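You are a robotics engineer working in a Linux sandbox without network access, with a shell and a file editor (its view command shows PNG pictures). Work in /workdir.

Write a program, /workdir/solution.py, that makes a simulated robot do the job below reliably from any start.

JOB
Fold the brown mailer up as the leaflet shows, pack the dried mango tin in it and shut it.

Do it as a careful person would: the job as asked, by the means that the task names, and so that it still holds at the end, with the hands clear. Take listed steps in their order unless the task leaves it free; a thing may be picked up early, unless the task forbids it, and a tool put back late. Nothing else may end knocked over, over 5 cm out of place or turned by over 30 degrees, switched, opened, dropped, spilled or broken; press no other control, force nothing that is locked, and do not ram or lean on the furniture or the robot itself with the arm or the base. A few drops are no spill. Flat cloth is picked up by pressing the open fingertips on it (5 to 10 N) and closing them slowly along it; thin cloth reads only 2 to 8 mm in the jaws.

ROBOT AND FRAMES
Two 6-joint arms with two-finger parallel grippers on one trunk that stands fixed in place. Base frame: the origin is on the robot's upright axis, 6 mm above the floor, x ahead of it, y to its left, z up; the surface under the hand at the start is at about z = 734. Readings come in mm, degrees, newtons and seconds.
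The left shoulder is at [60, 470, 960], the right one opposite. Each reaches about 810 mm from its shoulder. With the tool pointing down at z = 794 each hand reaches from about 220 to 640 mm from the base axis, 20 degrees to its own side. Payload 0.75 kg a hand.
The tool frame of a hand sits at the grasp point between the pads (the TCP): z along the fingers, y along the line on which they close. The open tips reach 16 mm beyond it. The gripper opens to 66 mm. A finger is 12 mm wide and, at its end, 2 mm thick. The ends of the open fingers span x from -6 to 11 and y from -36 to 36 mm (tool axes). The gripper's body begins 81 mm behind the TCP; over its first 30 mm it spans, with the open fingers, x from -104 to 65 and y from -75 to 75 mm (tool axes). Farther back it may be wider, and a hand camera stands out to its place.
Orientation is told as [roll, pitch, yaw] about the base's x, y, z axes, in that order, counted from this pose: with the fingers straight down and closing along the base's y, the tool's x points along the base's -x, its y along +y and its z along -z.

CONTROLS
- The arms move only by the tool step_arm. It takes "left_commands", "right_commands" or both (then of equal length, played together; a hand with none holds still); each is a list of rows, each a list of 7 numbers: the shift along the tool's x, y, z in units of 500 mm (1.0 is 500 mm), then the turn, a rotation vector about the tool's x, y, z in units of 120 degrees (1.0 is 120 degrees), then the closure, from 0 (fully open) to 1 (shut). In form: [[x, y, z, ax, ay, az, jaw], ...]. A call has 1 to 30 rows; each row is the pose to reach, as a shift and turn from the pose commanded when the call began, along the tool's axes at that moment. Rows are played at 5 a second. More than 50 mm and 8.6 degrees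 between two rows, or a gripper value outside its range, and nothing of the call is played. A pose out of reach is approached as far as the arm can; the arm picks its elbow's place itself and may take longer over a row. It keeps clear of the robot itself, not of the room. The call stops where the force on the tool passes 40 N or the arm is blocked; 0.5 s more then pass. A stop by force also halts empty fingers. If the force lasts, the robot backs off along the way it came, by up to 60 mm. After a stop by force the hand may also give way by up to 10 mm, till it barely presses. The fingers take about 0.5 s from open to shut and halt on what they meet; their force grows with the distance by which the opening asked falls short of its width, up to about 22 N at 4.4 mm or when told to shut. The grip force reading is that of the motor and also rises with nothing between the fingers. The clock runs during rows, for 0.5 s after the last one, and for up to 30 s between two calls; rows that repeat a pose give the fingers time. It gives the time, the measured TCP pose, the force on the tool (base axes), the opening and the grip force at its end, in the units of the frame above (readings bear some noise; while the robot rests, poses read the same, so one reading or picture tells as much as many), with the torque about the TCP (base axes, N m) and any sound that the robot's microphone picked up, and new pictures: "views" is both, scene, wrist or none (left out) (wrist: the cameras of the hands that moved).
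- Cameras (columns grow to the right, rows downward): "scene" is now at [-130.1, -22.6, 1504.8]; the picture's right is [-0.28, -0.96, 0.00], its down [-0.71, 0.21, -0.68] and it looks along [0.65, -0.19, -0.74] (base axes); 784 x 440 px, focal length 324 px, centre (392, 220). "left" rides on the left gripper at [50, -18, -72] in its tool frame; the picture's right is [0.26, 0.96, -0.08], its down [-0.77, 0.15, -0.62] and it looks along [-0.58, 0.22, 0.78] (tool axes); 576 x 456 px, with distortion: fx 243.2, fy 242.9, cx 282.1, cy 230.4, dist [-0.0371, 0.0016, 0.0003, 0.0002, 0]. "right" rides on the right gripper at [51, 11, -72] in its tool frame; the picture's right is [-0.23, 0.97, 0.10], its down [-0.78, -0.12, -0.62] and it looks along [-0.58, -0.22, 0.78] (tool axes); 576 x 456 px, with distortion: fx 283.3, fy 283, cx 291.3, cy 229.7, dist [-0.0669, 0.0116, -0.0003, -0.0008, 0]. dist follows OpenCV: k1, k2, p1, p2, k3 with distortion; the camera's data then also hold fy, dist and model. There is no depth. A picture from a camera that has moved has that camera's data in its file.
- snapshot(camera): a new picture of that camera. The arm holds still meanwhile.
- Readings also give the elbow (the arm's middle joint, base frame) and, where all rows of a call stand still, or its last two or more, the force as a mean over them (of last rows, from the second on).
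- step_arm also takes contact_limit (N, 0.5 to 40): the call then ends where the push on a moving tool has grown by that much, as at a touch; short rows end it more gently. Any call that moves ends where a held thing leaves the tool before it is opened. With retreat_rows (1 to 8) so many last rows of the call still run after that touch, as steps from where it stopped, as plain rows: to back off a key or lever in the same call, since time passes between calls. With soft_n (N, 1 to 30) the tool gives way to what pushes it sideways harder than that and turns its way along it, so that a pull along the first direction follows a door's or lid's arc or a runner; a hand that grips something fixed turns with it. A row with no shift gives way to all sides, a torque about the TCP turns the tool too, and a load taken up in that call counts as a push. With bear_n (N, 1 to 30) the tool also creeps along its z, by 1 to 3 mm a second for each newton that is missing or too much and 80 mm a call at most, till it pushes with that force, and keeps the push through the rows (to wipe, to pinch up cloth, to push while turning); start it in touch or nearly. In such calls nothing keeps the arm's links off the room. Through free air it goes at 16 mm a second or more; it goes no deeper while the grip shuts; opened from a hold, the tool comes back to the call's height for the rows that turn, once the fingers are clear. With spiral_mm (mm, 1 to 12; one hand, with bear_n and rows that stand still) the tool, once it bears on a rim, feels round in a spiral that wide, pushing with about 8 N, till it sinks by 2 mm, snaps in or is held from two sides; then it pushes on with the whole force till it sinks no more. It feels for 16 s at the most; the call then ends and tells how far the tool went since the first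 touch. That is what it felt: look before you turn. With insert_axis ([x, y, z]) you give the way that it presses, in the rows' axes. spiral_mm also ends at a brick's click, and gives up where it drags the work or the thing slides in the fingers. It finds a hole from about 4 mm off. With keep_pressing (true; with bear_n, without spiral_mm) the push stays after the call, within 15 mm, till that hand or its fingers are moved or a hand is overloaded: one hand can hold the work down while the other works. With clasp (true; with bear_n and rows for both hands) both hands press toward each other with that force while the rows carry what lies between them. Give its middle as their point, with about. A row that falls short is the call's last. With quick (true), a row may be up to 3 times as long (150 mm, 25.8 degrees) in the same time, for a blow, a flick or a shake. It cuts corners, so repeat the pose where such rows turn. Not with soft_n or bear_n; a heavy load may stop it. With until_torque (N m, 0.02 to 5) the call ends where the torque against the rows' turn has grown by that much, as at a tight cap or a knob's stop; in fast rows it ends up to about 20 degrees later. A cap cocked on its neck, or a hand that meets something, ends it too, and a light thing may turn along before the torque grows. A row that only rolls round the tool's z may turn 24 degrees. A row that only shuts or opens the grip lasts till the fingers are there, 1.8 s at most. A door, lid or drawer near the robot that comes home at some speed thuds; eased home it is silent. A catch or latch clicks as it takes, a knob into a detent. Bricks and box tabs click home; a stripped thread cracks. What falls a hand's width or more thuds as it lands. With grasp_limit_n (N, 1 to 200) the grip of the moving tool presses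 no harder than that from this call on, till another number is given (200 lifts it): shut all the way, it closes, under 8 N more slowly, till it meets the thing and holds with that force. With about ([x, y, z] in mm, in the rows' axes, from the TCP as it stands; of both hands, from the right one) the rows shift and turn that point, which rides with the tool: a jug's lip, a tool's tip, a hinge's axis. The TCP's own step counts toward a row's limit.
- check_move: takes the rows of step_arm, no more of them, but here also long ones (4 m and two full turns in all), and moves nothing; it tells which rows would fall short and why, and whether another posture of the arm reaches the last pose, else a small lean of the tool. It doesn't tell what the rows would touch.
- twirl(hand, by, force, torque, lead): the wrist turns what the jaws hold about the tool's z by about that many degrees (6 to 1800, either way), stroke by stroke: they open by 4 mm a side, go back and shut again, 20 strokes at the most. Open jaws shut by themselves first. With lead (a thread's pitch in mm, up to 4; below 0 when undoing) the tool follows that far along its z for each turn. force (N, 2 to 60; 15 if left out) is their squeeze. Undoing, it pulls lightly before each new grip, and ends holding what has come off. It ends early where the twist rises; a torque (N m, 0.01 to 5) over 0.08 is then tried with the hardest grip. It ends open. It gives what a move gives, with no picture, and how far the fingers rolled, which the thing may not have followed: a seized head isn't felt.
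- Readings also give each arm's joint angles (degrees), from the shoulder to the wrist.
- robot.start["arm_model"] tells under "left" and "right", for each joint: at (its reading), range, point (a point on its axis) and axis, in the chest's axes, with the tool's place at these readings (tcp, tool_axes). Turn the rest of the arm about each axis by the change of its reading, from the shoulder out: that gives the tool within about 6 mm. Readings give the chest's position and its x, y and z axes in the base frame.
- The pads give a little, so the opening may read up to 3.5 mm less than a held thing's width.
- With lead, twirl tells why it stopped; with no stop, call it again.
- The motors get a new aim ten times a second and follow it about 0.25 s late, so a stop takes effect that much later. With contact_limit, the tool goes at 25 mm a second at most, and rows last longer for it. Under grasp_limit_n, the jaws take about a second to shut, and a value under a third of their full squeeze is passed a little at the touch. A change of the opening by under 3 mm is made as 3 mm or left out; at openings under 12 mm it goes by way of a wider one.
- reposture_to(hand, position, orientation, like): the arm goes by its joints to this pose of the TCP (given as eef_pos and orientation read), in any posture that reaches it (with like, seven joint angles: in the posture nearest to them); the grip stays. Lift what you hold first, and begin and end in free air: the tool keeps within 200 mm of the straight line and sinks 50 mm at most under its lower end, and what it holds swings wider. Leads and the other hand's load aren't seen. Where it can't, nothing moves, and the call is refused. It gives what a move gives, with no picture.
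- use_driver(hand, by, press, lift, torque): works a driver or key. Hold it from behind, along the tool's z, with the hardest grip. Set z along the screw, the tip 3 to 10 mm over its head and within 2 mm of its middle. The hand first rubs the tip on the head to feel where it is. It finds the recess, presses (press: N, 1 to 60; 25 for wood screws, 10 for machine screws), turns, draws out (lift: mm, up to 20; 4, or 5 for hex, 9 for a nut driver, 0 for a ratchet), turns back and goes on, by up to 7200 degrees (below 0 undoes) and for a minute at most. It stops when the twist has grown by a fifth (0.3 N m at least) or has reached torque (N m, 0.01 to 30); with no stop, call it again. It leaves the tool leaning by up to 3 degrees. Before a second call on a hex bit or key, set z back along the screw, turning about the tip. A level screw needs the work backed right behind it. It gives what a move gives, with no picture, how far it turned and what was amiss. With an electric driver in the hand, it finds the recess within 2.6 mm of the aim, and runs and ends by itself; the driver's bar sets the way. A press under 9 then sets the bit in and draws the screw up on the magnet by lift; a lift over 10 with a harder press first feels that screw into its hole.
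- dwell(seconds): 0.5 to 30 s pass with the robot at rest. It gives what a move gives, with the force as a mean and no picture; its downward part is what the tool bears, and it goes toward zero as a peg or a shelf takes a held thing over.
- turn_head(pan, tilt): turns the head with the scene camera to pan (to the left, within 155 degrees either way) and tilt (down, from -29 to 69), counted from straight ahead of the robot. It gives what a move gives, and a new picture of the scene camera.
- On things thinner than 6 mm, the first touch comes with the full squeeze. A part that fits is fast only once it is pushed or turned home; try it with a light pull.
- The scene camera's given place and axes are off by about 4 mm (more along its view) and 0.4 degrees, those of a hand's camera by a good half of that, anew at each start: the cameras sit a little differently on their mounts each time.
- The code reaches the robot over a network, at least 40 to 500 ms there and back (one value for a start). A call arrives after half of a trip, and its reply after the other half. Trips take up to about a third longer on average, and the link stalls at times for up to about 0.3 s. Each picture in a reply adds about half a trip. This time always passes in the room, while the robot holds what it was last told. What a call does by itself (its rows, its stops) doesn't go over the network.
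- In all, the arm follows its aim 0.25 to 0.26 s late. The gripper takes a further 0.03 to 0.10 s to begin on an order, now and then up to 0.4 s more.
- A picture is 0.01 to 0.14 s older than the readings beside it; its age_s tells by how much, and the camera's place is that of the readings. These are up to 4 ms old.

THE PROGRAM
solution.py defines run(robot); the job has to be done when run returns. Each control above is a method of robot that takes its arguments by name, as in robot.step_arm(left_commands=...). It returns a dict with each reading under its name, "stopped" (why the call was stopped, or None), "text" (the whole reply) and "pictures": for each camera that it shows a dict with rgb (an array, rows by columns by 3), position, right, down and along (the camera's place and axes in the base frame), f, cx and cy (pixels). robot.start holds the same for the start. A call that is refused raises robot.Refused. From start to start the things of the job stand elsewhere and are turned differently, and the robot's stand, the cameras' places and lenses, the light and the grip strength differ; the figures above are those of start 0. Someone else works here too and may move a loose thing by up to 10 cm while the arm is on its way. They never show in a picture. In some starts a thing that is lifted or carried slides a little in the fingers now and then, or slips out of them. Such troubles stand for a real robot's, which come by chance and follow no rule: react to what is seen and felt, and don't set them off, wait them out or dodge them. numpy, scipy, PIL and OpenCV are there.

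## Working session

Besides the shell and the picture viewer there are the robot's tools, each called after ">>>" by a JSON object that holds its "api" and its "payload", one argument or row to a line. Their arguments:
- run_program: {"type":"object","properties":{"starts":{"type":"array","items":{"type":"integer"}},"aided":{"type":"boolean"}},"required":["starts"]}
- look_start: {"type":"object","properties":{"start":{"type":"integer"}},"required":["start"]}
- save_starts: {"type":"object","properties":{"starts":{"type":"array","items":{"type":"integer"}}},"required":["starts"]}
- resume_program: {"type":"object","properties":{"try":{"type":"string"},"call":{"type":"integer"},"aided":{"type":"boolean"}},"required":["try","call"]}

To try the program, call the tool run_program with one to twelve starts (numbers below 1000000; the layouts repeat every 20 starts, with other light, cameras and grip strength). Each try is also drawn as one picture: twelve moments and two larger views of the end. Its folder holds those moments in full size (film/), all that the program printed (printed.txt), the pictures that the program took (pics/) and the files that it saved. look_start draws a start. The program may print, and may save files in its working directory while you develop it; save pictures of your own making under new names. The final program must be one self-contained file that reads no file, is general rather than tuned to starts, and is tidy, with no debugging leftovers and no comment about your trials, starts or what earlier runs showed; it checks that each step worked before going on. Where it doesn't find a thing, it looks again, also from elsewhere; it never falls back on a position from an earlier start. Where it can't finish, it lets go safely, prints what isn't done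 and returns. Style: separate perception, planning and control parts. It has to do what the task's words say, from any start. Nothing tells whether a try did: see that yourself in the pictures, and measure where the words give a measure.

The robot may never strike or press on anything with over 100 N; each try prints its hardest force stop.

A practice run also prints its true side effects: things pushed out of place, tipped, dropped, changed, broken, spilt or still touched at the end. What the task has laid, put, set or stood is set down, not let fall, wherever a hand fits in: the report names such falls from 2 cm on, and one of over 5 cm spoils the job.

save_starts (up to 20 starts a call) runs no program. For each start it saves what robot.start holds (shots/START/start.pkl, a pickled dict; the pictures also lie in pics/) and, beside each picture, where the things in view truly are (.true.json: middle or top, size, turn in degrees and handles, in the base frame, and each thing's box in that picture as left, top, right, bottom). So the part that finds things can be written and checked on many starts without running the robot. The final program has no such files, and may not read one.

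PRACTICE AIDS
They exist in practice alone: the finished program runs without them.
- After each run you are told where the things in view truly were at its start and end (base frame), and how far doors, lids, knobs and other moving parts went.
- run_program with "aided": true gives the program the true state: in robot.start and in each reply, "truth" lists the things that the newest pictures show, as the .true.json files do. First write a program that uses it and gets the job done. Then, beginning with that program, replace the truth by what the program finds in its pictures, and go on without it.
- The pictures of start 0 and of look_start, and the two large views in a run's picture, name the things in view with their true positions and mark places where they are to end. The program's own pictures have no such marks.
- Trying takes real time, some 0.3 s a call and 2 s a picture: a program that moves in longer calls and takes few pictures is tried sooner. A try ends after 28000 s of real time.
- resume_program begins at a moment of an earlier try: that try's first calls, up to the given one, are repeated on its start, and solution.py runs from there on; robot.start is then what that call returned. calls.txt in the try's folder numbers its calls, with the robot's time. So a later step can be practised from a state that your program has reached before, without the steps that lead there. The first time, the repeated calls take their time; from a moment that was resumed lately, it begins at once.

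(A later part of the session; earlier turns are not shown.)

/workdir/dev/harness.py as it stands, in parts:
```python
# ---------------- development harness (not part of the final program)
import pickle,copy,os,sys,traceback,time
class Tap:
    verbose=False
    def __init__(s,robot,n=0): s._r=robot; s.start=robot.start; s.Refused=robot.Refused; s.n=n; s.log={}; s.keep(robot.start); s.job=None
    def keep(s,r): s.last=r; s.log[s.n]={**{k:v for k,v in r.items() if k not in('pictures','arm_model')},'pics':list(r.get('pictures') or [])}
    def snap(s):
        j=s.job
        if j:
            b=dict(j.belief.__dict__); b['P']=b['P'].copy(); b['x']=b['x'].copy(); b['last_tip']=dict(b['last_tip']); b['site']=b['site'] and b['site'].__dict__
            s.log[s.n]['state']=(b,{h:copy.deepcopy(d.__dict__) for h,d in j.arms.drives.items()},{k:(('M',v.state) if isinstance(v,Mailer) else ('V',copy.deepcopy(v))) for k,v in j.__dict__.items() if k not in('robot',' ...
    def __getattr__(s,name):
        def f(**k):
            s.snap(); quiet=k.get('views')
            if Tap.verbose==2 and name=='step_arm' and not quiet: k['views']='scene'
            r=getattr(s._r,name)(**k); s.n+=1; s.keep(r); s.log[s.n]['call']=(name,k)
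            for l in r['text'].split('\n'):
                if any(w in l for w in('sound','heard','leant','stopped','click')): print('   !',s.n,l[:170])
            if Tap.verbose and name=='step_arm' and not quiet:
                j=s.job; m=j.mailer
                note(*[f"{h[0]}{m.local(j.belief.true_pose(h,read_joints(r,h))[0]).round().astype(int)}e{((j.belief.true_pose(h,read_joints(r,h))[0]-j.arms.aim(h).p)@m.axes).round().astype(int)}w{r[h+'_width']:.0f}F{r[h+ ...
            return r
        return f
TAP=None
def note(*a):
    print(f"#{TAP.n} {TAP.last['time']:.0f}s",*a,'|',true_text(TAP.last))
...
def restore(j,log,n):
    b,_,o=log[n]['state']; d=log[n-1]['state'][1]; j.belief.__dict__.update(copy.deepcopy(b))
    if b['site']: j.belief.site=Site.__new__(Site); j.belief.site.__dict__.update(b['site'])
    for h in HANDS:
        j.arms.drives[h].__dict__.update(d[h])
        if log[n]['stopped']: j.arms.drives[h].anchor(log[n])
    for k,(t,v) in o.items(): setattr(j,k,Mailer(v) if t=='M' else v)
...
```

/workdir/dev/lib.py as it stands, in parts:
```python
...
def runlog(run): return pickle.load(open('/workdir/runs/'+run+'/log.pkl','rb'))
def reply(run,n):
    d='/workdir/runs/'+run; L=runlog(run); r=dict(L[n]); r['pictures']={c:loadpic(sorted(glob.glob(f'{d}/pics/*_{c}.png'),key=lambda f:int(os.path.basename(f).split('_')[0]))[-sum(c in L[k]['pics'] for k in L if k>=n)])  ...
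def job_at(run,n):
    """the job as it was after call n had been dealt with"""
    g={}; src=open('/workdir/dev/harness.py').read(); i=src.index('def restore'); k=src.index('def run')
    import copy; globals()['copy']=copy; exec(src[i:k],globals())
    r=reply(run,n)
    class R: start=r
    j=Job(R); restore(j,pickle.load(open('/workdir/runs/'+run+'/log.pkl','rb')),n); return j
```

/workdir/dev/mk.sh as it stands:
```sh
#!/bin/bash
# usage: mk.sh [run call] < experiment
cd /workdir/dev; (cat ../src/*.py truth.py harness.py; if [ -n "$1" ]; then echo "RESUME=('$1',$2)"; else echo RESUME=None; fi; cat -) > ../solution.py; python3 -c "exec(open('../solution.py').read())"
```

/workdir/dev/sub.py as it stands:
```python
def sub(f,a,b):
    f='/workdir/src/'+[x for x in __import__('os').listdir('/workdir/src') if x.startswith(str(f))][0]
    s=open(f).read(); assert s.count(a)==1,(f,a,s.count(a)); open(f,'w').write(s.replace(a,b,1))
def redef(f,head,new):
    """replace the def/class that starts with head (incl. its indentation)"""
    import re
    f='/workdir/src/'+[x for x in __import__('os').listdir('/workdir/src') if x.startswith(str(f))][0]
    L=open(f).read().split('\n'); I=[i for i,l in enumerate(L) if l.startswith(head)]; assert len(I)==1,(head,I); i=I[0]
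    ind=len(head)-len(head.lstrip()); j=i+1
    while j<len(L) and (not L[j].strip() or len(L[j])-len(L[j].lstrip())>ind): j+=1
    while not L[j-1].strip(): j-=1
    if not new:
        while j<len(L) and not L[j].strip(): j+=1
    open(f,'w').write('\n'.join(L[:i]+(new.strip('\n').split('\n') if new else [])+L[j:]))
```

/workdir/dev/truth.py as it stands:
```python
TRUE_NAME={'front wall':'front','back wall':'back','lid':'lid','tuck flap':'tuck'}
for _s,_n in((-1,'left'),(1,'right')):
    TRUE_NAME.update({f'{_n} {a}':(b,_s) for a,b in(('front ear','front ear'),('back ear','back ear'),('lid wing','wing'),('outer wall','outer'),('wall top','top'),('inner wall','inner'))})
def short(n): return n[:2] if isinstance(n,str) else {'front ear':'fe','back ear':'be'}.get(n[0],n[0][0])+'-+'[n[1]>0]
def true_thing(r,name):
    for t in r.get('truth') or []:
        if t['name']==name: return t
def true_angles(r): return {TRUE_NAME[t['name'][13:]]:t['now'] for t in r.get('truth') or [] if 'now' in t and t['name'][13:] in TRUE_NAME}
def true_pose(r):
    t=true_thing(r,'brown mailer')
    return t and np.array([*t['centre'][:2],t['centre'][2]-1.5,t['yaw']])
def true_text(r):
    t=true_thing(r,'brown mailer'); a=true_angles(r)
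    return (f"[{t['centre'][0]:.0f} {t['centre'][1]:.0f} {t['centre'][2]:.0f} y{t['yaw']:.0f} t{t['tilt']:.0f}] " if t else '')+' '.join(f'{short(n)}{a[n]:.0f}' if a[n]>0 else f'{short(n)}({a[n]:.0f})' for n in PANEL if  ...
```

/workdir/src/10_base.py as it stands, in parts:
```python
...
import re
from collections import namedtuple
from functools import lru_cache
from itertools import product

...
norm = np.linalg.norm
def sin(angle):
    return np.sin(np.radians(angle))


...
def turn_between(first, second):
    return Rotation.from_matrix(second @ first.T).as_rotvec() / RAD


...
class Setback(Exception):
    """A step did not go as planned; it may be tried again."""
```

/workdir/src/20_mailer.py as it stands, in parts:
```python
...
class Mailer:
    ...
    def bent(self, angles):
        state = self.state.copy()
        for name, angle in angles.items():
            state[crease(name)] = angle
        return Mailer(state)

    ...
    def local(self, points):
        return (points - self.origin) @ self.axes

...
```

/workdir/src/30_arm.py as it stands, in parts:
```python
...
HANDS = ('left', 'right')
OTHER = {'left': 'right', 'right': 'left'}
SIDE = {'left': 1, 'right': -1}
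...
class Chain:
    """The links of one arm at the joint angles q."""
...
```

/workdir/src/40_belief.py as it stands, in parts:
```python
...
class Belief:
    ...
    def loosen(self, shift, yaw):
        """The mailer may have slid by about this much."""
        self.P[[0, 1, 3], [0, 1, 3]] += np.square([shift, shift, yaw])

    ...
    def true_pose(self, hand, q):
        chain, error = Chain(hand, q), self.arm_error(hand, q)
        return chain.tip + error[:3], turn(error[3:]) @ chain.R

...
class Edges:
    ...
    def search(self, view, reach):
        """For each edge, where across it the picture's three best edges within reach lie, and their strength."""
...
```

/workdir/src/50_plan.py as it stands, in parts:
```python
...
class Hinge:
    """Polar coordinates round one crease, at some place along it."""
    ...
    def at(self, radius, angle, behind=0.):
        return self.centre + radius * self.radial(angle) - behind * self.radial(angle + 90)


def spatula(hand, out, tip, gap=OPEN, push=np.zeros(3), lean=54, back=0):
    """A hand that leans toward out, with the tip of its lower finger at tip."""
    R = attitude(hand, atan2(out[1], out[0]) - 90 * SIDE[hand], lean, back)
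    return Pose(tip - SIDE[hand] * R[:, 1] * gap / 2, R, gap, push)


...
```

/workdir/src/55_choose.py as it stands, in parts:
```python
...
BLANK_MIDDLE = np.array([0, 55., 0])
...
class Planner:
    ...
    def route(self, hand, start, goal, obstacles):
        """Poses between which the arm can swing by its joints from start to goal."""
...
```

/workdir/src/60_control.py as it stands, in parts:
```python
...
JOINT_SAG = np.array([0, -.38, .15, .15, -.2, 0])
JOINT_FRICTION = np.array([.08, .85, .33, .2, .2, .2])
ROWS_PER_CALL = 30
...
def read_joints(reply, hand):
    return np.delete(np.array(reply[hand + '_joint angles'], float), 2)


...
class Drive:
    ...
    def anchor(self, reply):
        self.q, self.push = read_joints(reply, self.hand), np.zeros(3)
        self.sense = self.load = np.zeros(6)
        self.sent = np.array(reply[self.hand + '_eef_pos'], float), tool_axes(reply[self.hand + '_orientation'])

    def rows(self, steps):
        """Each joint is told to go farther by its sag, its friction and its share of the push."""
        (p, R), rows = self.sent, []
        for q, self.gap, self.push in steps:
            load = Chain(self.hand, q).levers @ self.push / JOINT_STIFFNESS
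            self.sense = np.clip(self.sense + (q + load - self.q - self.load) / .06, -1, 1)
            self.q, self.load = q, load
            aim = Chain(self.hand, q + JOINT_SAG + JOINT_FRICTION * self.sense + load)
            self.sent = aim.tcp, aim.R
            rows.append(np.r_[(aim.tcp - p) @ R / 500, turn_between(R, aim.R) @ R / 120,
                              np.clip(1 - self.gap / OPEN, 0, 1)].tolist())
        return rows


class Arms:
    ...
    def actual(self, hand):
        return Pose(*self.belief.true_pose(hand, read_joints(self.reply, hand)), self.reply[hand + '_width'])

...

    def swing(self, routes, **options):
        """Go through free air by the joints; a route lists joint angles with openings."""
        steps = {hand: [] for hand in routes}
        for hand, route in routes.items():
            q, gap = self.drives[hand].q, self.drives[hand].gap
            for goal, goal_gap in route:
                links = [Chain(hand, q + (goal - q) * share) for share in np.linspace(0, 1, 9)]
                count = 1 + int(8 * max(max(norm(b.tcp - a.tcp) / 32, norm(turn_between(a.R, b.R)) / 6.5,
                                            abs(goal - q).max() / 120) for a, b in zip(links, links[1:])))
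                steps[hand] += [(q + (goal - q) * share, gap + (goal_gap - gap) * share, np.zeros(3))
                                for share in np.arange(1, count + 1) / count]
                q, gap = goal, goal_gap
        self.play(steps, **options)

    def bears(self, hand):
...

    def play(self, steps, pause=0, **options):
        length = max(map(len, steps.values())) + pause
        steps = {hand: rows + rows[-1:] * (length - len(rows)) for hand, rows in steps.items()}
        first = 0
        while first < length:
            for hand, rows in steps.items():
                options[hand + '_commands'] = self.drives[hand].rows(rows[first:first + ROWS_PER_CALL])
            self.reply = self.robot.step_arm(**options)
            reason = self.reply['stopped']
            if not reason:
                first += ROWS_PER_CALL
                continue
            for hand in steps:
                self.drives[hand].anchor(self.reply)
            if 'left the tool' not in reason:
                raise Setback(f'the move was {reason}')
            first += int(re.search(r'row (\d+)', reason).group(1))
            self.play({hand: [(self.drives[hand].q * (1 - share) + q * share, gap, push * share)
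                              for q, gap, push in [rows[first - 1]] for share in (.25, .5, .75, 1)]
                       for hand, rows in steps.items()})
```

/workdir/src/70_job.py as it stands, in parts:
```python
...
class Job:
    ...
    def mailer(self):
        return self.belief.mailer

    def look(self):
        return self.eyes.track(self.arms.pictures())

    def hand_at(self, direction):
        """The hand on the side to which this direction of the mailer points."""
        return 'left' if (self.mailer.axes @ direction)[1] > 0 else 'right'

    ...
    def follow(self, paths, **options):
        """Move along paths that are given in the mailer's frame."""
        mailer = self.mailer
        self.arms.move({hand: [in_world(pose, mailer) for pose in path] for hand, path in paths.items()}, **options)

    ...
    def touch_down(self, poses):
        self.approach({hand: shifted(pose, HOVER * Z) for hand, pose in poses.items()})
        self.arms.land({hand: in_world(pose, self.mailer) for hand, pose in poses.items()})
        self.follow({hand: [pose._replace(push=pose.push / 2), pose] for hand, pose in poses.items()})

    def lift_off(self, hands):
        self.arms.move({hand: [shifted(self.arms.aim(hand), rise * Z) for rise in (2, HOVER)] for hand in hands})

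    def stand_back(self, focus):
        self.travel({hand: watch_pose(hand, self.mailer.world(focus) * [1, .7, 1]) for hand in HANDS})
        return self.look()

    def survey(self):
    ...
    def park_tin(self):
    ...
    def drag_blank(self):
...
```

View /workdir/start0/pics/000_scene.png

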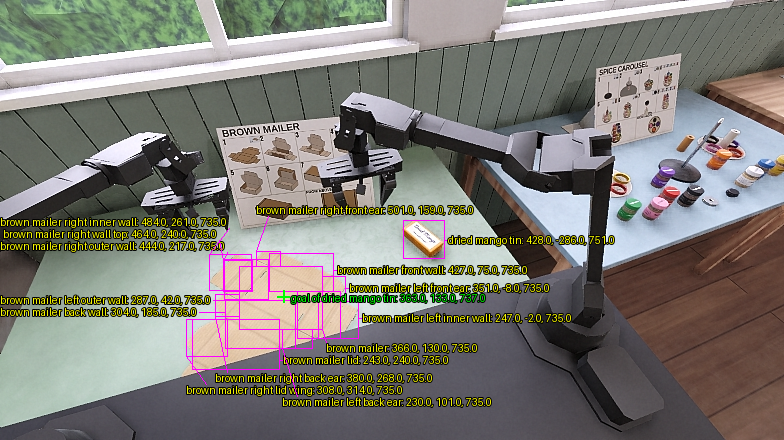

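```bash
cd /workdir; python3 - <<'E'
exec(open('/workdir/dev/sub.py').read())
redef(60,'    def play','''
    def play(self, steps, pause=0, **options):
        """Send the steps in as few calls as may be, and carry on where a call ends early for a harmless reason."""
        length = max(map(len, steps.values())) + pause
        steps = {hand: rows + rows[-1:] * (length - len(rows)) for hand, rows in steps.items()}
        first = 0
        while first < length:
            for hand, rows in steps.items():
                options[hand + '_commands'] = copy(self.drives[hand]).rows(rows[first:first + ROWS_PER_CALL])
            self.reply = self.robot.step_arm(**options)
            reason = self.reply['stopped']
            short = re.search(r'out of reach.*?row (\\d+).*?(?:short by ([\\d.]+) mm|$)', self.reply['text'], re.M)
            last = re.search(r'row (\\d+)', reason) if reason else short
            played = int(last.group(1)) if last else ROWS_PER_CALL
            for hand, rows in steps.items():
                self.drives[hand].rows(rows[first:first + played])
                if reason:
                    self.drives[hand].anchor(self.reply)
            first += played
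            if reason and 'left the tool' in reason:
                self.play({hand: [(self.drives[hand].q * (1 - share) + q * share, gap, push * share)
                                  for q, gap, push in rows[:first][-1:] for share in (.25, .5, .75, 1)]
                           for hand, rows in steps.items()})
            elif reason or short and float(short.group(2) or 99) > 4:
                raise Setback(f'the move was {reason or "out of reach"}')
''')
sub(10,'from collections import namedtuple\n','from collections import namedtuple\nfrom copy import copy\n')
sub(60,'''    def rows(self, steps):''','''    def realign(self, reply):
        """In free air the arm rests where it is wanted; if not, the robot holds another aim than the one sent."""
        q = read_joints(reply, self.hand)
        wanted, found = Chain(self.hand, self.q), Chain(self.hand, q)
        astray = norm(found.tip - wanted.tip) > 7 or norm(turn_between(wanted.R, found.R)) > 2.2
        if astray:
            aim = Chain(self.hand, q + JOINT_SAG + JOINT_FRICTION * self.sense)
            self.q, self.sent = q, (aim.tcp, aim.R)
        return astray

    def rows(self, steps):''')
sub(60,'''                q, gap = goal, goal_gap
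        self.play(steps, **options)
''','''                q, gap = goal, goal_gap
        self.play(steps, **options)
''')
E
sed -i 's/^import pickle,copy,os/import pickle,os/; s/copy\.deepcopy/deepcopy/g; s/^class Tap:/from copy import deepcopy\nclass Tap:/' dev/harness.py
sed -i "s/import copy; globals()\['copy'\]=copy;/from copy import deepcopy; globals()['deepcopy']=deepcopy;/" dev/lib.py
grep -n "state" dev/harness.py | cut -c1-220
python3 - <<'E'
# how far off does the arm rest after free-air swings / at pictures?
exec(open('/workdir/dev/lib.py').read())
for run in ['026_start0','028_start0']:
    L=runlog(run)
    for n in sorted(L):
        r=L[n]
        if 'call' in r and r['call'][1].get('views')=='both' and n-1 in L:
            d=L[n-1]['state'][1]; out=[]
            for h in HANDS:
                for rr in (L[n-1],r):
                    a,b=Chain(h,d[h]['q']),Chain(h,read_joints(rr,h)); out.append(f'{norm(a.tip-b.tip):.1f}/{norm(turn_between(a.R,b.R)):.1f}')
            print(run,n,out)
E
```

```text
12:            s.log[s.n]['state']=(b,{h:deepcopy(d.__dict__) for h,d in j.arms.drives.items()},{k:(('M',v.state) if isinstance(v,Mailer) else ('V',deepcopy(v))) for k,v in j.__dict__.items() if k not in('robot','belief'
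36:    b,_,o=log[n]['state']; d=log[n-1]['state'][1]; j.belief.__dict__.update(deepcopy(b))
026_start0 3 ['4.0/1.3', '4.0/1.3', '5.0/1.5', '5.0/1.5']
026_start0 5 ['4.0/1.3', '4.0/1.3', '1.3/0.5', '1.8/0.5']
026_start0 7 ['4.0/1.3', '4.0/1.3', '1.9/0.8', '2.4/0.8']
026_start0 17 ['1.2/0.3', '1.2/0.3', '3.4/0.5', '2.3/0.3']
026_start0 23 ['5.3/1.0', '5.3/1.0', '4.9/0.8', '4.8/0.7']
026_start0 25 ['2.6/0.3', '3.8/0.6', '3.1/0.5', '3.1/0.5']
026_start0 34 ['2.9/1.0', '3.7/1.0', '2.4/0.5', '2.4/0.5']
026_start0 36 ['2.7/0.6', '3.4/0.7', '1.9/0.4', '1.9/0.4']
026_start0 45 ['2.3/0.6', '2.1/0.4', '5.5/1.2', '5.3/1.0']
028_start0 25 ['1.7/0.2', '2.1/0.3', '1.6/0.5', '1.6/0.5']
028_start0 34 ['2.6/1.0', '2.5/0.9', '0.7/0.5', '0.7/0.5']
028_start0 36 ['3.5/0.6', '3.2/0.4', '2.1/0.5', '2.1/0.5']
028_start0 45 ['1.7/0.6', '1.2/0.5', '3.6/0.6', '3.6/0.6']
```

```bash
cd /workdir; python3 - <<'E'
exec(open('/workdir/dev/sub.py').read())
sub(60,'> 7 or norm(turn_between(wanted.R, found.R)) > 2.2','> 9 or norm(turn_between(wanted.R, found.R)) > 2.5')
sub(60,'''                q, gap = goal, goal_gap
        self.play(steps, **options)
''','''                q, gap = goal, goal_gap
        self.play(steps)
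        astray = {hand: route[-1:] for hand, route in routes.items() if self.drives[hand].realign(self.reply)}
        if astray and not retries:
            raise Setback('an arm does not arrive')
        if astray:
            self.swing(astray, retries - 1)
''')
sub(60,'def swing(self, routes, **options):','def swing(self, routes, retries=2):')
s=open('dev/harness.py').read()
s=s.replace("d=log[n-1]['state'][1];","d=log[n-(0 if 'v2' in log[n] else 1)]['state'][1];").replace("'pics':list(","'v2':1,'pics':list(").replace("if log[n]['stopped']:","if log[n]['stopped'] and 'v2' not in log[n]:").replace("'leant',","'leant','out of reach',")
open('dev/harness.py','w').write(s)
E
dev/mk.sh <<'E'
def main(j):
    j.survey(); j.park_tin(); j.drag_blank(); note('dragged')
    for name,reach,along,spot in (('tuck',47.3,0,(0,160)),('front',54.8,28,(28,18))):
        h=Hinge(j.mailer,name,along); a=j.hand_at(h.out); b=OTHER[a]
        S=lambda r,z,down,ff,lean: spatula(a,h.out,h.at(r,0)+z*Z,push=-down*Z-ff*h.out,lean=lean)
        holder=j.plan.holder(b,[spot],[j.mailer.bent({name:x}) for x in (90,125)],[S(reach+8,0,0,0,54),S(reach,0,0,0,20)])
        j.touch_down({a:S(reach+9,0,4,0,54),b:holder})
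        for lean,down,ff,ease in ((54,4,6,1),(54,4,6,10),(35,4,6,10),(20,4,6,10),(35,4,4,10),(35,3,8,1)):
            j.follow({a:[S(reach+9,8,0,0,lean),S(reach+9,-1,down,0,lean)]},stride=6)
            p0=true_pose(TAP.last)
            j.follow({a:[S(reach-4,-1,down,ff,lean)]},stride=5)
            def tip():
                p=j.arms.actual(a); t=j.mailer.local(p.p+SIDE[a]*p.R[:,1]*p.gap/2)-h.centre; return np.array([t@h.out-reach,t[2]])
            t1=tip()
            path=[S(reach-4,-1+2*s,down*(1-s),ff,lean) for s in np.linspace(0,1,ease+1)[1:]**2]
            j.follow({a:path+[S(reach-4,z,0,ff,lean) for z in (2,3,4.5,6,8)]},stride=6)
            t2=tip(); ang=true_angles(TAP.last).get(name,-9)
            print(name,lean,down,ff,ease,'in',t1,'up',t2,'edge lift %.1f'%(reach*sin(ang)),'slip %.1f'%(t2[1]-t1[1]-reach*sin(ang)),'moved',(true_pose(TAP.last)-p0)[[0,1,3]])
            j.follow({a:[S(reach+6,6,0,0,lean),S(reach+6,16,0,0,lean),S(reach-10,14,0,0,lean),S(reach-10,2,3,0,lean),S(reach-10,12,0,0,lean)]},stride=10)
            j.belief.loosen(2,1); j.look()
        j.lift_off(HANDS); j.stand_back(BLANK_MIDDLE)
E
```

```text
(no output)
```

>>> {"api": "run_program", "payload": {
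  "starts": [0,1,2,3,4,5],
  "aided": true
}}

```text
start 0: the program ran to its end; ended at 88 s after 37 calls; force stops 1, the hardest at 49 N; side effects: mailer lid is still touched; picture: runs/036_start0/film.png
truly, at the start (base frame, mm): brown mailer middle [366.0, 130.0, 735.0], turned 48.0 degrees; dried mango tin middle [428.0, -286.0, 751.0], turned -156.0 degrees; brown mailer inside top [363.0, 133.0, 737.0], turned 48.0 degrees; brown mailer right outer wall middle [444.0, 217.0, 735.0], turned to -0.0 degrees (shut 90.0, open 0.0); brown mailer right wall top middle [464.0, 240.0, 735.0], turned to 0.0 degrees (shut 90.0, open 0.0); brown mailer right back ear middle [380.0, 268.0, 735.0], turned to 0.0 degrees (shut 90.0, open 0.0); brown mailer right inner wall middle [484.0, 261.0, 735.0], turned to 0.0 degrees (shut 90.0, open 0.0); brown mailer right front ear middle [501.0, 159.0, 735.0], turned to -0.0 degrees (shut 90.0, open 0.0); brown mailer back wall middle [304.0, 185.0, 735.0], turned to -0.0 degrees (shut 90.0, open 0.0); brown mailer front wall middle [427.0, 75.0, 735.0], turned to 0.0 degrees (shut 90.0, open 0.0); brown mailer right lid wing middle [308.0, 314.0, 735.0], turned to 0.0 degrees (shut 90.0, open 0.0); brown mailer lid middle [243.0, 240.0, 735.0], turned to -0.0 degrees (shut 90.0, open 0.0); brown mailer left front ear middle [351.0, -8.0, 735.0], turned to -0.0 degrees (shut 90.0, open 0.0); brown mailer left outer wall middle [287.0, 42.0, 735.0], turned to -0.0 degrees (shut 90.0, open 0.0); brown mailer left back ear middle [230.0, 101.0, 735.0], turned to 0.0 degrees (shut 90.0, open 0.0); brown mailer left inner wall middle [247.0, -2.0, 735.0], turned to 0.0 degrees (shut 90.0, open 0.0)
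truly, at the end (base frame, mm): brown mailer middle [401.0, -42.0, 735.0], turned 13.0 degrees; dried mango tin middle [504.0, -368.0, 751.0], turned -156.0 degrees; brown mailer inside top [400.0, -38.0, 737.0], turned 13.0 degrees; brown mailer lid middle [364.0, 118.0, 735.0], turned to 0.0 degrees (shut 90.0, open 0.0); brown mailer tuck flap middle [346.0, 194.0, 735.0], turned to 0.0 degrees (shut 90.0, open 0.0); brown mailer back wall middle [382.0, 39.0, 735.0], turned to -0.0 degrees (shut 90.0, open 0.0); brown mailer left lid wing middle [268.0, 97.0, 735.0], turned to 0.2 degrees (shut 90.0, open 0.0); brown mailer right lid wing middle [460.0, 142.0, 735.0], turned to 0.1 degrees (shut 90.0, open 0.0); brown mailer left back ear middle [274.0, 12.0, 735.0], turned to 0.2 degrees (shut 90.0, open 0.0); brown mailer right back ear middle [492.0, 63.0, 735.0], turned to 0.1 degrees (shut 90.0, open 0.0); brown mailer left outer wall middle [287.0, -68.0, 735.0], turned to 0.1 degrees (shut 90.0, open 0.0); brown mailer right outer wall middle [516.0, -15.0, 735.0], turned to 0.0 degrees (shut 90.0, open 0.0); brown mailer left wall top middle [258.0, -75.0, 735.0], turned to -0.0 degrees (shut 90.0, open 0.0); brown mailer right wall top middle [545.0, -8.0, 735.0], turned to -0.0 degrees (shut 90.0, open 0.0); brown mailer left inner wall middle [229.0, -82.0, 735.0], turned to -0.0 degrees (shut 90.0, open 0.0); brown mailer right inner wall middle [573.0, -2.0, 735.0], turned to -0.0 degrees (shut 90.0, open 0.0)
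truly, parts that move: brown mailer right outer wall turns from 90 (shut) to 0 (open) degrees: -0 at the start, -0 to -0 on the way, 0 at the end; brown mailer right wall top turns from 90 (shut) to 0 (open) degrees: 0 at the start, 0 to 0 on the way, -0 at the end; brown mailer right back ear turns from 90 (shut) to 0 (open) degrees: 0 at the start, 0 to 0.1 on the way, 0.1 at the end; brown mailer right inner wall turns from 90 (shut) to 0 (open) degrees: 0 at the start, 0 to 0 on the way, -0 at the end; brown mailer right front ear turns from 90 (shut) to 0 (open) degrees: -0 at the start, -0 to -0 on the way, 0 at the end; brown mailer back wall turns from 90 (shut) to 0 (open) degrees: -0 at the start, -0 to -0 on the way, -0 at the end; brown mailer front wall turns from 90 (shut) to 0 (open) degrees: 0 at the start, 0 to 0 on the way, -0 at the end; brown mailer right lid wing turns from 90 (shut) to 0 (open) degrees: 0 at the start, 0 to 0.1 on the way, 0.1 at the end

start 1: the program ran to its end; ended at 260 s after 108 calls; force stops 0; side effects: none; picture: runs/036_start1/film.png
truly, at the start (base frame, mm): brown mailer middle [432.0, 305.0, 738.0], turned 150.0 degrees; dried mango tin middle [296.0, -53.0, 754.0], turned -97.0 degrees; brown mailer inside top [430.0, 302.0, 740.0], turned 150.0 degrees; brown mailer right front ear middle [375.0, 432.0, 738.0], turned to -0.0 degrees (shut 90.0, open 0.0); brown mailer right wall top middle [304.0, 378.0, 738.0], turned to -0.0 degrees (shut 90.0, open 0.0); brown mailer right inner wall middle [278.0, 393.0, 738.0], turned to -0.0 degrees (shut 90.0, open 0.0); brown mailer right outer wall middle [330.0, 363.0, 738.0], turned to -0.0 degrees (shut 90.0, open 0.0); brown mailer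 front wall middle [473.0, 377.0, 738.0], turned to 0.0 degrees (shut 90.0, open 0.0); brown mailer right back ear middle [294.0, 290.0, 738.0], turned to 0.0 degrees (shut 90.0, open 0.0); brown mailer tuck flap middle [312.0, 95.0, 738.0], turned to -0.0 degrees (shut 90.0, open 0.0); brown mailer back wall middle [391.0, 233.0, 738.0], turned to -0.0 degrees (shut 90.0, open 0.0); brown mailer lid middle [351.0, 162.0, 738.0], turned to -0.0 degrees (shut 90.0, open 0.0); brown mailer left lid wing middle [436.0, 112.0, 738.0], turned to 0.0 degrees (shut 90.0, open 0.0); brown mailer right lid wing middle [264.0, 210.0, 738.0], turned to 0.0 degrees (shut 90.0, open 0.0); brown mailer left front ear middle [570.0, 321.0, 738.0], turned to -0.0 degrees (shut 90.0, open 0.0); brown mailer left outer wall middle [534.0, 247.0, 738.0], turned to -0.0 degrees (shut 90.0, open 0.0)
truly, at the end (base frame, mm): brown mailer middle [381.0, 74.0, 738.0], turned 176.0 degrees; dried mango tin middle [500.0, -274.0, 754.0], turned -165.0 degrees; brown mailer inside top [381.0, 70.0, 740.0], turned 176.0 degrees; brown mailer right front ear middle [276.0, 164.0, 738.0], turned to 0.1 degrees (shut 90.0, open 0.0); brown mailer tuck flap middle [362.0, -168.0, 738.0], turned to 0.2 degrees (shut 90.0, open 0.0); brown mailer right lid wing middle [270.0, -84.0, 738.0], turned to 0.1 degrees (shut 90.0, open 0.0); brown mailer front wall middle [387.0, 156.0, 738.0], turned to 0.0 degrees (shut 90.0, open 0.0); brown mailer right outer wall middle [264.0, 83.0, 738.0], turned to 0.0 degrees (shut 90.0, open 0.0); brown mailer lid middle [368.0, -90.0, 738.0], turned to -0.0 degrees (shut 90.0, open 0.0); brown mailer right wall top middle [234.0, 85.0, 738.0], turned to -0.0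 degrees (shut 90.0, open 0.0); brown mailer right inner wall middle [205.0, 87.0, 738.0], turned to -0.0 degrees (shut 90.0, open 0.0); brown mailer right back ear middle [263.0, 1.0, 738.0], turned to 0.1 degrees (shut 90.0, open 0.0); brown mailer back wall middle [374.0, -9.0, 738.0], turned to 0.0 degrees (shut 90.0, open 0.0); brown mailer left lid wing middle [466.0, -99.0, 738.0], turned to 0.1 degrees (shut 90.0, open 0.0); brown mailer left front ear middle [499.0, 146.0, 738.0], turned to 0.0 degrees (shut 90.0, open 0.0); brown mailer left outer wall middle [498.0, 64.0, 738.0], turned to 0.1 degrees (shut 90.0, open 0.0)
truly, parts that move: brown mailer right front ear turns from 90 (shut) to 0 (open) degrees: -0 at the start, -0 to 0.1 on the way, 0.1 at the end; brown mailer right wall top turns from 90 (shut) to 0 (open) degrees: -0 at the start, -0 to -0 on the way, -0 at the end; brown mailer right inner wall turns from 90 (shut) to 0 (open) degrees: -0 at the start, -0 to -0 on the way, -0 at the end; brown mailer right outer wall turns from 90 (shut) to 0 (open) degrees: -0 at the start, -0 to 0.1 on the way, 0 at the end; brown mailer front wall turns from 90 (shut) to 0 (open) degrees: 0 at the start, 0 to 8.8 on the way, 0 at the end; brown mailer right back ear turns from 90 (shut) to 0 (open) degrees: 0 at the start, 0 to 0.1 on the way, 0.1 at the end; brown mailer tuck flap turns from 90 (shut) to 0 (open) degrees: -0 at the start, -0 to 10.4 on the way, 0.2 at the end; brown mailer back wall turns from 90 (shut) to 0 (open) degrees: -0 at the start, -0 to -0 on the way, 0 at the end

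start 2: the program ran to its end; ended at 162 s after 83 calls; force stops 1, the hardest at 40 N; side effects: mailer is still touched; picture: runs/036_start2/film.png
truly, at the start (base frame, mm): brown mailer middle [327.0, 132.0, 751.0], turned -92.0 degrees; dried mango tin middle [304.0, -140.0, 766.0], turned 36.0 degrees; brown mailer inside top [331.0, 131.0, 752.0], turned -92.0 degrees; brown mailer right inner wall middle [320.0, -45.0, 751.0], turned to 0.0 degrees (shut 90.0, open 0.0); brown mailer right wall top middle [321.0, -16.0, 751.0], turned to 0.0 degrees (shut 90.0, open 0.0); brown mailer right outer wall middle [322.0, 14.0, 751.0], turned to -0.0 degrees (shut 90.0, open 0.0); brown mailer right back ear middle [404.0, 16.0, 751.0], turned to 0.0 degrees (shut 90.0, open 0.0); brown mailer right front ear middle [241.0, 22.0, 751.0], turned to -0.0 degrees (shut 90.0, open 0.0); brown mailer right lid wing middle [489.0, 27.0, 751.0], turned to 0.0 degrees (shut 90.0, open 0.0); brown mailer left outer wall middle [331.0, 249.0, 751.0], turned to -0.0 degrees (shut 90.0, open 0.0); brown mailer left back ear middle [412.0, 241.0, 751.0], turned to 0.0 degrees (shut 90.0, open 0.0); brown mailer left wall top middle [332.0, 279.0, 751.0], turned to 0.0 degrees (shut 90.0, open 0.0); brown mailer left inner wall middle [333.0, 308.0, 751.0], turned to 0.0 degrees (shut 90.0, open 0.0); brown mailer back wall middle [410.0, 129.0, 751.0], turned to -0.0 degrees (shut 90.0, open 0.0); brown mailer left front ear middle [249.0, 247.0, 751.0], turned to -0.0 degrees (shut 90.0, open 0.0); brown mailer front wall middle [244.0, 135.0, 751.0], turned to 0.0 degrees (shut 90.0, open 0.0)
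truly, at the end (base frame, mm): brown mailer middle [418.0, 66.0, 751.0], turned -177.0 degrees; dried mango tin middle [550.0, -247.0, 766.0], turned 12.0 degrees; brown mailer inside top [418.0, 62.0, 752.0], turned -177.0 degrees; brown mailer front wall middle [414.0, 149.0, 751.0], turned to 0.0 degrees (shut 90.0, open 0.0); brown mailer back wall middle [422.0, -17.0, 751.0], turned to 0.0 degrees (shut 90.0, open 0.0); brown mailer right front ear middle [302.0, 143.0, 751.0], turned to 0.0 degrees (shut 90.0, open 0.0); brown mailer right outer wall middle [301.0, 61.0, 751.0], turned to 0.0 degrees (shut 90.0, open 0.0); brown mailer right back ear middle [310.0, -20.0, 751.0], turned to 0.1 degrees (shut 90.0, open 0.0); brown mailer right wall top middle [271.0, 60.0, 751.0], turned to -0.0 degrees (shut 90.0, open 0.0); brown mailer lid middle [426.0, -98.0, 751.0], turned to -0.0 degrees (shut 90.0, open 0.0); brown mailer left front ear middle [526.0, 153.0, 751.0], turned to 0.0 degrees (shut 90.0, open 0.0); brown mailer left outer wall middle [536.0, 72.0, 751.0], turned to 0.0 degrees (shut 90.0, open 0.0); brown mailer left back ear middle [534.0, -10.0, 751.0], turned to 0.2 degrees (shut 90.0, open 0.0); brown mailer right inner wall middle [242.0, 58.0, 751.0], turned to -0.0 degrees (shut 90.0, open 0.0); brown mailer right lid wing middle [327.0, -104.0, 751.0], turned to 0.1 degrees (shut 90.0, open 0.0); brown mailer left wall top middle [565.0, 73.0, 751.0], turned to 0.2 degrees (shut 90.0, open 0.0)
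truly, parts that move: brown mailer right inner wall turns from 90 (shut) to 0 (open) degrees: 0 at the start, 0 to 0 on the way, -0 at the end; brown mailer right wall top turns from 90 (shut) to 0 (open) degrees: 0 at the start, 0 to 0 on the way, -0 at the end; brown mailer right outer wall turns from 90 (shut) to 0 (open) degrees: -0 at the start, -0 to -0 on the way, 0 at the end; brown mailer right back ear turns from 90 (shut) to 0 (open) degrees: 0 at the start, 0 to 0.1 on the way, 0.1 at the end; brown mailer right front ear turns from 90 (shut) to 0 (open) degrees: -0 at the start, -0 to -0 on the way, 0 at the end; brown mailer right lid wing turns from 90 (shut) to 0 (open) degrees: 0 at the start, 0 to 0.1 on the way, 0.1 at the end; brown mailer left outer wall turns from 90 (shut) to 0 (open) degrees: -0 at the start, -0 to -0 on the way, 0 at the end; brown mailer left back ear turns from 90 (shut) to 0 (open) degrees: 0 at the start, 0 to 0.2 on the way, 0.2 at the end

start 3: the program ran to its end; ended at 95 s after 37 calls; force stops 1, the hardest at 40 N; side effects: mailer lid is still touched; picture: runs/036_start3/film.png
truly, at the start (base frame, mm): brown mailer middle [368.0, 124.0, 740.0], turned 42.0 degrees; dried mango tin middle [508.0, -125.0, 756.0], turned -83.0 degrees; brown mailer inside top [365.0, 127.0, 742.0], turned 42.0 degrees; brown mailer left front ear middle [338.0, -11.0, 740.0], turned to -0.0 degrees (shut 90.0, open 0.0); brown mailer left inner wall middle [236.0, 7.0, 740.0], turned to 0.0 degrees (shut 90.0, open 0.0); brown mailer left wall top middle [258.0, 27.0, 740.0], turned to 0.0 degrees (shut 90.0, open 0.0); brown mailer left outer wall middle [280.0, 46.0, 740.0], turned to -0.0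 degrees (shut 90.0, open 0.0); brown mailer right back ear middle [398.0, 260.0, 740.0], turned to 0.0 degrees (shut 90.0, open 0.0); brown mailer front wall middle [423.0, 62.0, 740.0], turned to 0.0 degrees (shut 90.0, open 0.0); brown mailer right lid wing middle [332.0, 314.0, 740.0], turned to 0.0 degrees (shut 90.0, open 0.0); brown mailer right wall top middle [478.0, 222.0, 740.0], turned to 0.0 degrees (shut 90.0, open 0.0); brown mailer right outer wall middle [456.0, 202.0, 740.0], turned to -0.0 degrees (shut 90.0, open 0.0); brown mailer right inner wall middle [500.0, 241.0, 740.0], turned to 0.0 degrees (shut 90.0, open 0.0); brown mailer back wall middle [313.0, 187.0, 740.0], turned to -0.0 degrees (shut 90.0, open 0.0); brown mailer lid middle [259.0, 247.0, 740.0], turned to -0.0 degrees (shut 90.0, open 0.0); brown mailer left back ear middle [230.0, 111.0, 740.0], turned to 0.0 degrees (shut 90.0, open 0.0)
truly, at the end (base frame, mm): brown mailer middle [408.0, -48.0, 740.0], turned 4.0 degrees; dried mango tin middle [572.0, -272.0, 756.0], turned -129.0 degrees; brown mailer inside top [408.0, -44.0, 742.0], turned 4.0 degrees; brown mailer lid middle [396.0, 116.0, 740.0], turned to 0.0 degrees (shut 90.0, open 0.0); brown mailer tuck flap middle [391.0, 193.0, 740.0], turned to 0.0 degrees (shut 90.0, open 0.0); brown mailer back wall middle [402.0, 35.0, 740.0], turned to -0.0 degrees (shut 90.0, open 0.0); brown mailer right lid wing middle [495.0, 124.0, 740.0], turned to 0.1 degrees (shut 90.0, open 0.0); brown mailer left lid wing middle [298.0, 110.0, 740.0], turned to 0.1 degrees (shut 90.0, open 0.0); brown mailer right back ear middle [514.0, 41.0, 740.0], turned to 0.1 degrees (shut 90.0, open 0.0); brown mailer left back ear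 middle [290.0, 25.0, 740.0], turned to 0.3 degrees (shut 90.0, open 0.0); brown mailer right outer wall middle [525.0, -40.0, 740.0], turned to 0.0 degrees (shut 90.0, open 0.0); brown mailer left outer wall middle [291.0, -57.0, 740.0], turned to 0.1 degrees (shut 90.0, open 0.0); brown mailer left wall top middle [261.0, -59.0, 740.0], turned to -0.0 degrees (shut 90.0, open 0.0); brown mailer right inner wall middle [584.0, -35.0, 740.0], turned to -0.0 degrees (shut 90.0, open 0.0); brown mailer front wall middle [414.0, -131.0, 740.0], turned to -0.0 degrees (shut 90.0, open 0.0); brown mailer left inner wall middle [232.0, -61.0, 741.0], turned to -0.0 degrees (shut 90.0, open 0.0)
truly, parts that move: brown mailer left front ear turns from 90 (shut) to 0 (open) degrees: -0 at the start, -0 to -0 on the way, 0 at the end; brown mailer left inner wall turns from 90 (shut) to 0 (open) degrees: 0 at the start, 0 to 0 on the way, -0 at the end; brown mailer left wall top turns from 90 (shut) to 0 (open) degrees: 0 at the start, 0 to 0 on the way, -0 at the end; brown mailer left outer wall turns from 90 (shut) to 0 (open) degrees: -0 at the start, -0 to 0.1 on the way, 0.1 at the end; brown mailer right back ear turns from 90 (shut) to 0 (open) degrees: 0 at the start, 0 to 0.1 on the way, 0.1 at the end; brown mailer front wall turns from 90 (shut) to 0 (open) degrees: 0 at the start, 0 to 0 on the way, -0 at the end; brown mailer right lid wing turns from 90 (shut) to 0 (open) degrees: 0 at the start, 0 to 0.1 on the way, 0.1 at the end; brown mailer right wall top turns from 90 (shut) to 0 (open) degrees: 0 at the start, 0 to 0 on the way, -0 at the end

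start 4: the program ran to its end; ended at 212 s after 103 calls; force stops 0; side effects: none; picture: runs/036_start4/film.png
truly, at the start (base frame, mm): brown mailer middle [394.0, -13.0, 743.0], turned -46.0 degrees; dried mango tin middle [306.0, -250.0, 759.0], turned 32.0 degrees; brown mailer inside top [396.0, -11.0, 745.0], turned -46.0 degrees; brown mailer left outer wall middle [311.0, 71.0, 743.0], turned to -0.0 degrees (shut 90.0, open 0.0); brown mailer left wall top middle [291.0, 92.0, 743.0], turned to 0.0 degrees (shut 90.0, open 0.0); brown mailer left front ear middle [257.0, 10.0, 743.0], turned to -0.0 degrees (shut 90.0, open 0.0); brown mailer left back ear middle [374.0, 124.0, 743.0], turned to 0.0 degrees (shut 90.0, open 0.0); brown mailer left inner wall middle [270.0, 113.0, 743.0], turned to 0.0 degrees (shut 90.0, open 0.0); brown mailer front wall middle [334.0, -71.0, 743.0], turned to 0.0 degrees (shut 90.0, open 0.0); brown mailer back wall middle [453.0, 45.0, 743.0], turned to -0.0 degrees (shut 90.0, open 0.0); brown mailer left lid wing middle [443.0, 173.0, 743.0], turned to 0.0 degrees (shut 90.0, open 0.0); brown mailer lid middle [511.0, 102.0, 743.0], turned to -0.0 degrees (shut 90.0, open 0.0); brown mailer right outer wall middle [476.0, -97.0, 743.0], turned to -0.0 degrees (shut 90.0, open 0.0); brown mailer right front ear middle [414.0, -151.0, 743.0], turned to -0.0 degrees (shut 90.0, open 0.0); brown mailer right back ear middle [530.0, -36.0, 743.0], turned to 0.0 degrees (shut 90.0, open 0.0); brown mailer right wall top middle [497.0, -119.0, 743.0], turned to 0.0 degrees (shut 90.0, open 0.0)
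truly, at the end (base frame, mm): brown mailer middle [415.0, -63.0, 743.0], turned -4.0 degrees; dried mango tin middle [252.0, -373.0, 759.0], turned 32.0 degrees; brown mailer inside top [415.0, -59.0, 745.0], turned -4.0 degrees; brown mailer left front ear middle [297.0, -137.0, 744.0], turned to 0.0 degrees (shut 90.0, open 0.0); brown mailer left lid wing middle [328.0, 109.0, 744.0], turned to 0.1 degrees (shut 90.0, open 0.0); brown mailer front wall middle [409.0, -145.0, 744.0], turned to 0.0 degrees (shut 90.0, open 0.0); brown mailer tuck flap middle [431.0, 179.0, 744.0], turned to 0.0 degrees (shut 90.0, open 0.0); brown mailer lid middle [426.0, 101.0, 744.0], turned to -0.0 degrees (shut 90.0, open 0.0); brown mailer left outer wall middle [297.0, -55.0, 744.0], turned to 0.0 degrees (shut 90.0, open 0.0); brown mailer left wall top middle [268.0, -53.0, 744.0], turned to -0.0 degrees (shut 90.0, open 0.0); brown mailer left back ear middle [308.0, 26.0, 744.0], turned to 0.1 degrees (shut 90.0, open 0.0); brown mailer left inner wall middle [238.0, -51.0, 744.0], turned to -0.0 degrees (shut 90.0, open 0.0); brown mailer back wall middle [420.0, 20.0, 744.0], turned to 0.0 degrees (shut 90.0, open 0.0); brown mailer right front ear middle [521.0, -152.0, 744.0], turned to 0.0 degrees (shut 90.0, open 0.0); brown mailer right lid wing middle [524.0, 96.0, 744.0], turned to 0.1 degrees (shut 90.0, open 0.0); brown mailer right outer wall middle [532.0, -71.0, 744.0], turned to 0.1 degrees (shut 90.0, open 0.0)
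truly, parts that move: brown mailer left outer wall turns from 90 (shut) to 0 (open) degrees: -0 at the start, -0 to 0.1 on the way, 0 at the end; brown mailer left wall top turns from 90 (shut) to 0 (open) degrees: 0 at the start, 0 to 0 on the way, -0 at the end; brown mailer left front ear turns from 90 (shut) to 0 (open) degrees: -0 at the start, -0 to 0.1 on the way, 0 at the end; brown mailer left back ear turns from 90 (shut) to 0 (open) degrees: 0 at the start, 0 to 0.1 on the way, 0.1 at the end; brown mailer left inner wall turns from 90 (shut) to 0 (open) degrees: 0 at the start, 0 to 0 on the way, -0 at the end; brown mailer front wall turns from 90 (shut) to 0 (open) degrees: 0 at the start, 0 to 6.7 on the way, 0 at the end; brown mailer back wall turns from 90 (shut) to 0 (open) degrees: -0 at the start, -0 to -0 on the way, 0 at the end; brown mailer left lid wing turns from 90 (shut) to 0 (open) degrees: 0 at the start, 0 to 0.1 on the way, 0.1 at the end

start 5: the program ran to its end; ended at 231 s after 97 calls; force stops 0; side effects: none; picture: runs/036_start5/film.png
truly, at the start (base frame, mm): brown mailer middle [377.0, 143.0, 748.0], turned -20.0 degrees; dried mango tin middle [458.0, -100.0, 763.0], turned -47.0 degrees; brown mailer inside top [378.0, 147.0, 749.0], turned -20.0 degrees; brown mailer lid middle [432.0, 298.0, 748.0], turned to -0.0 degrees (shut 90.0, open 0.0); brown mailer tuck flap middle [458.0, 371.0, 748.0], turned to -0.0 degrees (shut 90.0, open 0.0); brown mailer left lid wing middle [340.0, 332.0, 748.0], turned to 0.0 degrees (shut 90.0, open 0.0); brown mailer back wall middle [405.0, 221.0, 748.0], turned to -0.0 degrees (shut 90.0, open 0.0); brown mailer right lid wing middle [526.0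, 266.0, 748.0], turned to 0.0 degrees (shut 90.0, open 0.0); brown mailer left back ear middle [299.0, 257.0, 748.0], turned to 0.0 degrees (shut 90.0, open 0.0); brown mailer right back ear middle [510.0, 182.0, 748.0], turned to 0.0 degrees (shut 90.0, open 0.0); brown mailer left outer wall middle [266.0, 182.0, 748.0], turned to -0.0 degrees (shut 90.0, open 0.0); brown mailer right outer wall middle [488.0, 103.0, 748.0], turned to -0.0 degrees (shut 90.0, open 0.0); brown mailer left wall top middle [238.0, 192.0, 748.0], turned to -0.0 degrees (shut 90.0, open 0.0); brown mailer front wall middle [349.0, 65.0, 748.0], turned to 0.0 degrees (shut 90.0, open 0.0); brown mailer right wall top middle [516.0, 93.0, 748.0], turned to 0.0 degrees (shut 90.0, open 0.0); brown mailer left inner wall middle [211.0, 202.0, 748.0], turned to -0.0 degrees (shut 90.0, open 0.0)
truly, at the end (base frame, mm): brown mailer middle [416.0, -60.0, 748.0], turned -4.0 degrees; dried mango tin middle [576.0, -282.0, 763.0], turned 0.0 degrees; brown mailer inside top [417.0, -56.0, 750.0], turned -4.0 degrees; brown mailer left front ear middle [299.0, -134.0, 748.0], turned to 0.0 degrees (shut 90.0, open 0.0); brown mailer left lid wing middle [329.0, 112.0, 748.0], turned to 0.1 degrees (shut 90.0, open 0.0); brown mailer front wall middle [411.0, -143.0, 748.0], turned to 0.0 degrees (shut 90.0, open 0.0); brown mailer tuck flap middle [432.0, 182.0, 748.0], turned to 0.0 degrees (shut 90.0, open 0.0); brown mailer lid middle [427.0, 104.0, 748.0], turned to -0.0 degrees (shut 90.0, open 0.0); brown mailer left outer wall middle [299.0, -52.0, 748.0], turned to 0.0 degrees (shut 90.0, open 0.0); brown mailer left wall top middle [269.0, -50.0, 748.0], turned to -0.0 degrees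 (shut 90.0, open 0.0); brown mailer left back ear middle [310.0, 29.0, 748.0], turned to 0.1 degrees (shut 90.0, open 0.0); brown mailer left inner wall middle [240.0, -48.0, 748.0], turned to -0.0 degrees (shut 90.0, open 0.0); brown mailer back wall middle [422.0, 23.0, 748.0], turned to 0.0 degrees (shut 90.0, open 0.0); brown mailer right front ear middle [523.0, -149.0, 748.0], turned to 0.1 degrees (shut 90.0, open 0.0); brown mailer right lid wing middle [526.0, 99.0, 748.0], turned to 0.1 degrees (shut 90.0, open 0.0); brown mailer right outer wall middle [534.0, -68.0, 748.0], turned to 0.1 degrees (shut 90.0, open 0.0)
truly, parts that move: brown mailer lid turns from 90 (shut) to 0 (open) degrees: -0 at the start, -0 to -0 on the way, -0 at the end; brown mailer tuck flap turns from 90 (shut) to 0 (open) degrees: -0 at the start, -0 to 8.9 on the way, 0 at the end; brown mailer left lid wing turns from 90 (shut) to 0 (open) degrees: 0 at the start, 0 to 0.1 on the way, 0.1 at the end; brown mailer back wall turns from 90 (shut) to 0 (open) degrees: -0 at the start, -0 to -0 on the way, 0 at the end; brown mailer right lid wing turns from 90 (shut) to 0 (open) degrees: 0 at the start, 0 to 0.1 on the way, 0.1 at the end; brown mailer left back ear turns from 90 (shut) to 0 (open) degrees: 0 at the start, 0 to 0.1 on the way, 0.1 at the end; brown mailer right back ear turns from 90 (shut) to 0 (open) degrees: 0 at the start, 0 to 0.3 on the way, 0.3 at the end; brown mailer left outer wall turns from 90 (shut) to 0 (open) degrees: -0 at the start, -0 to -0 on the way, 0 at the end
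```

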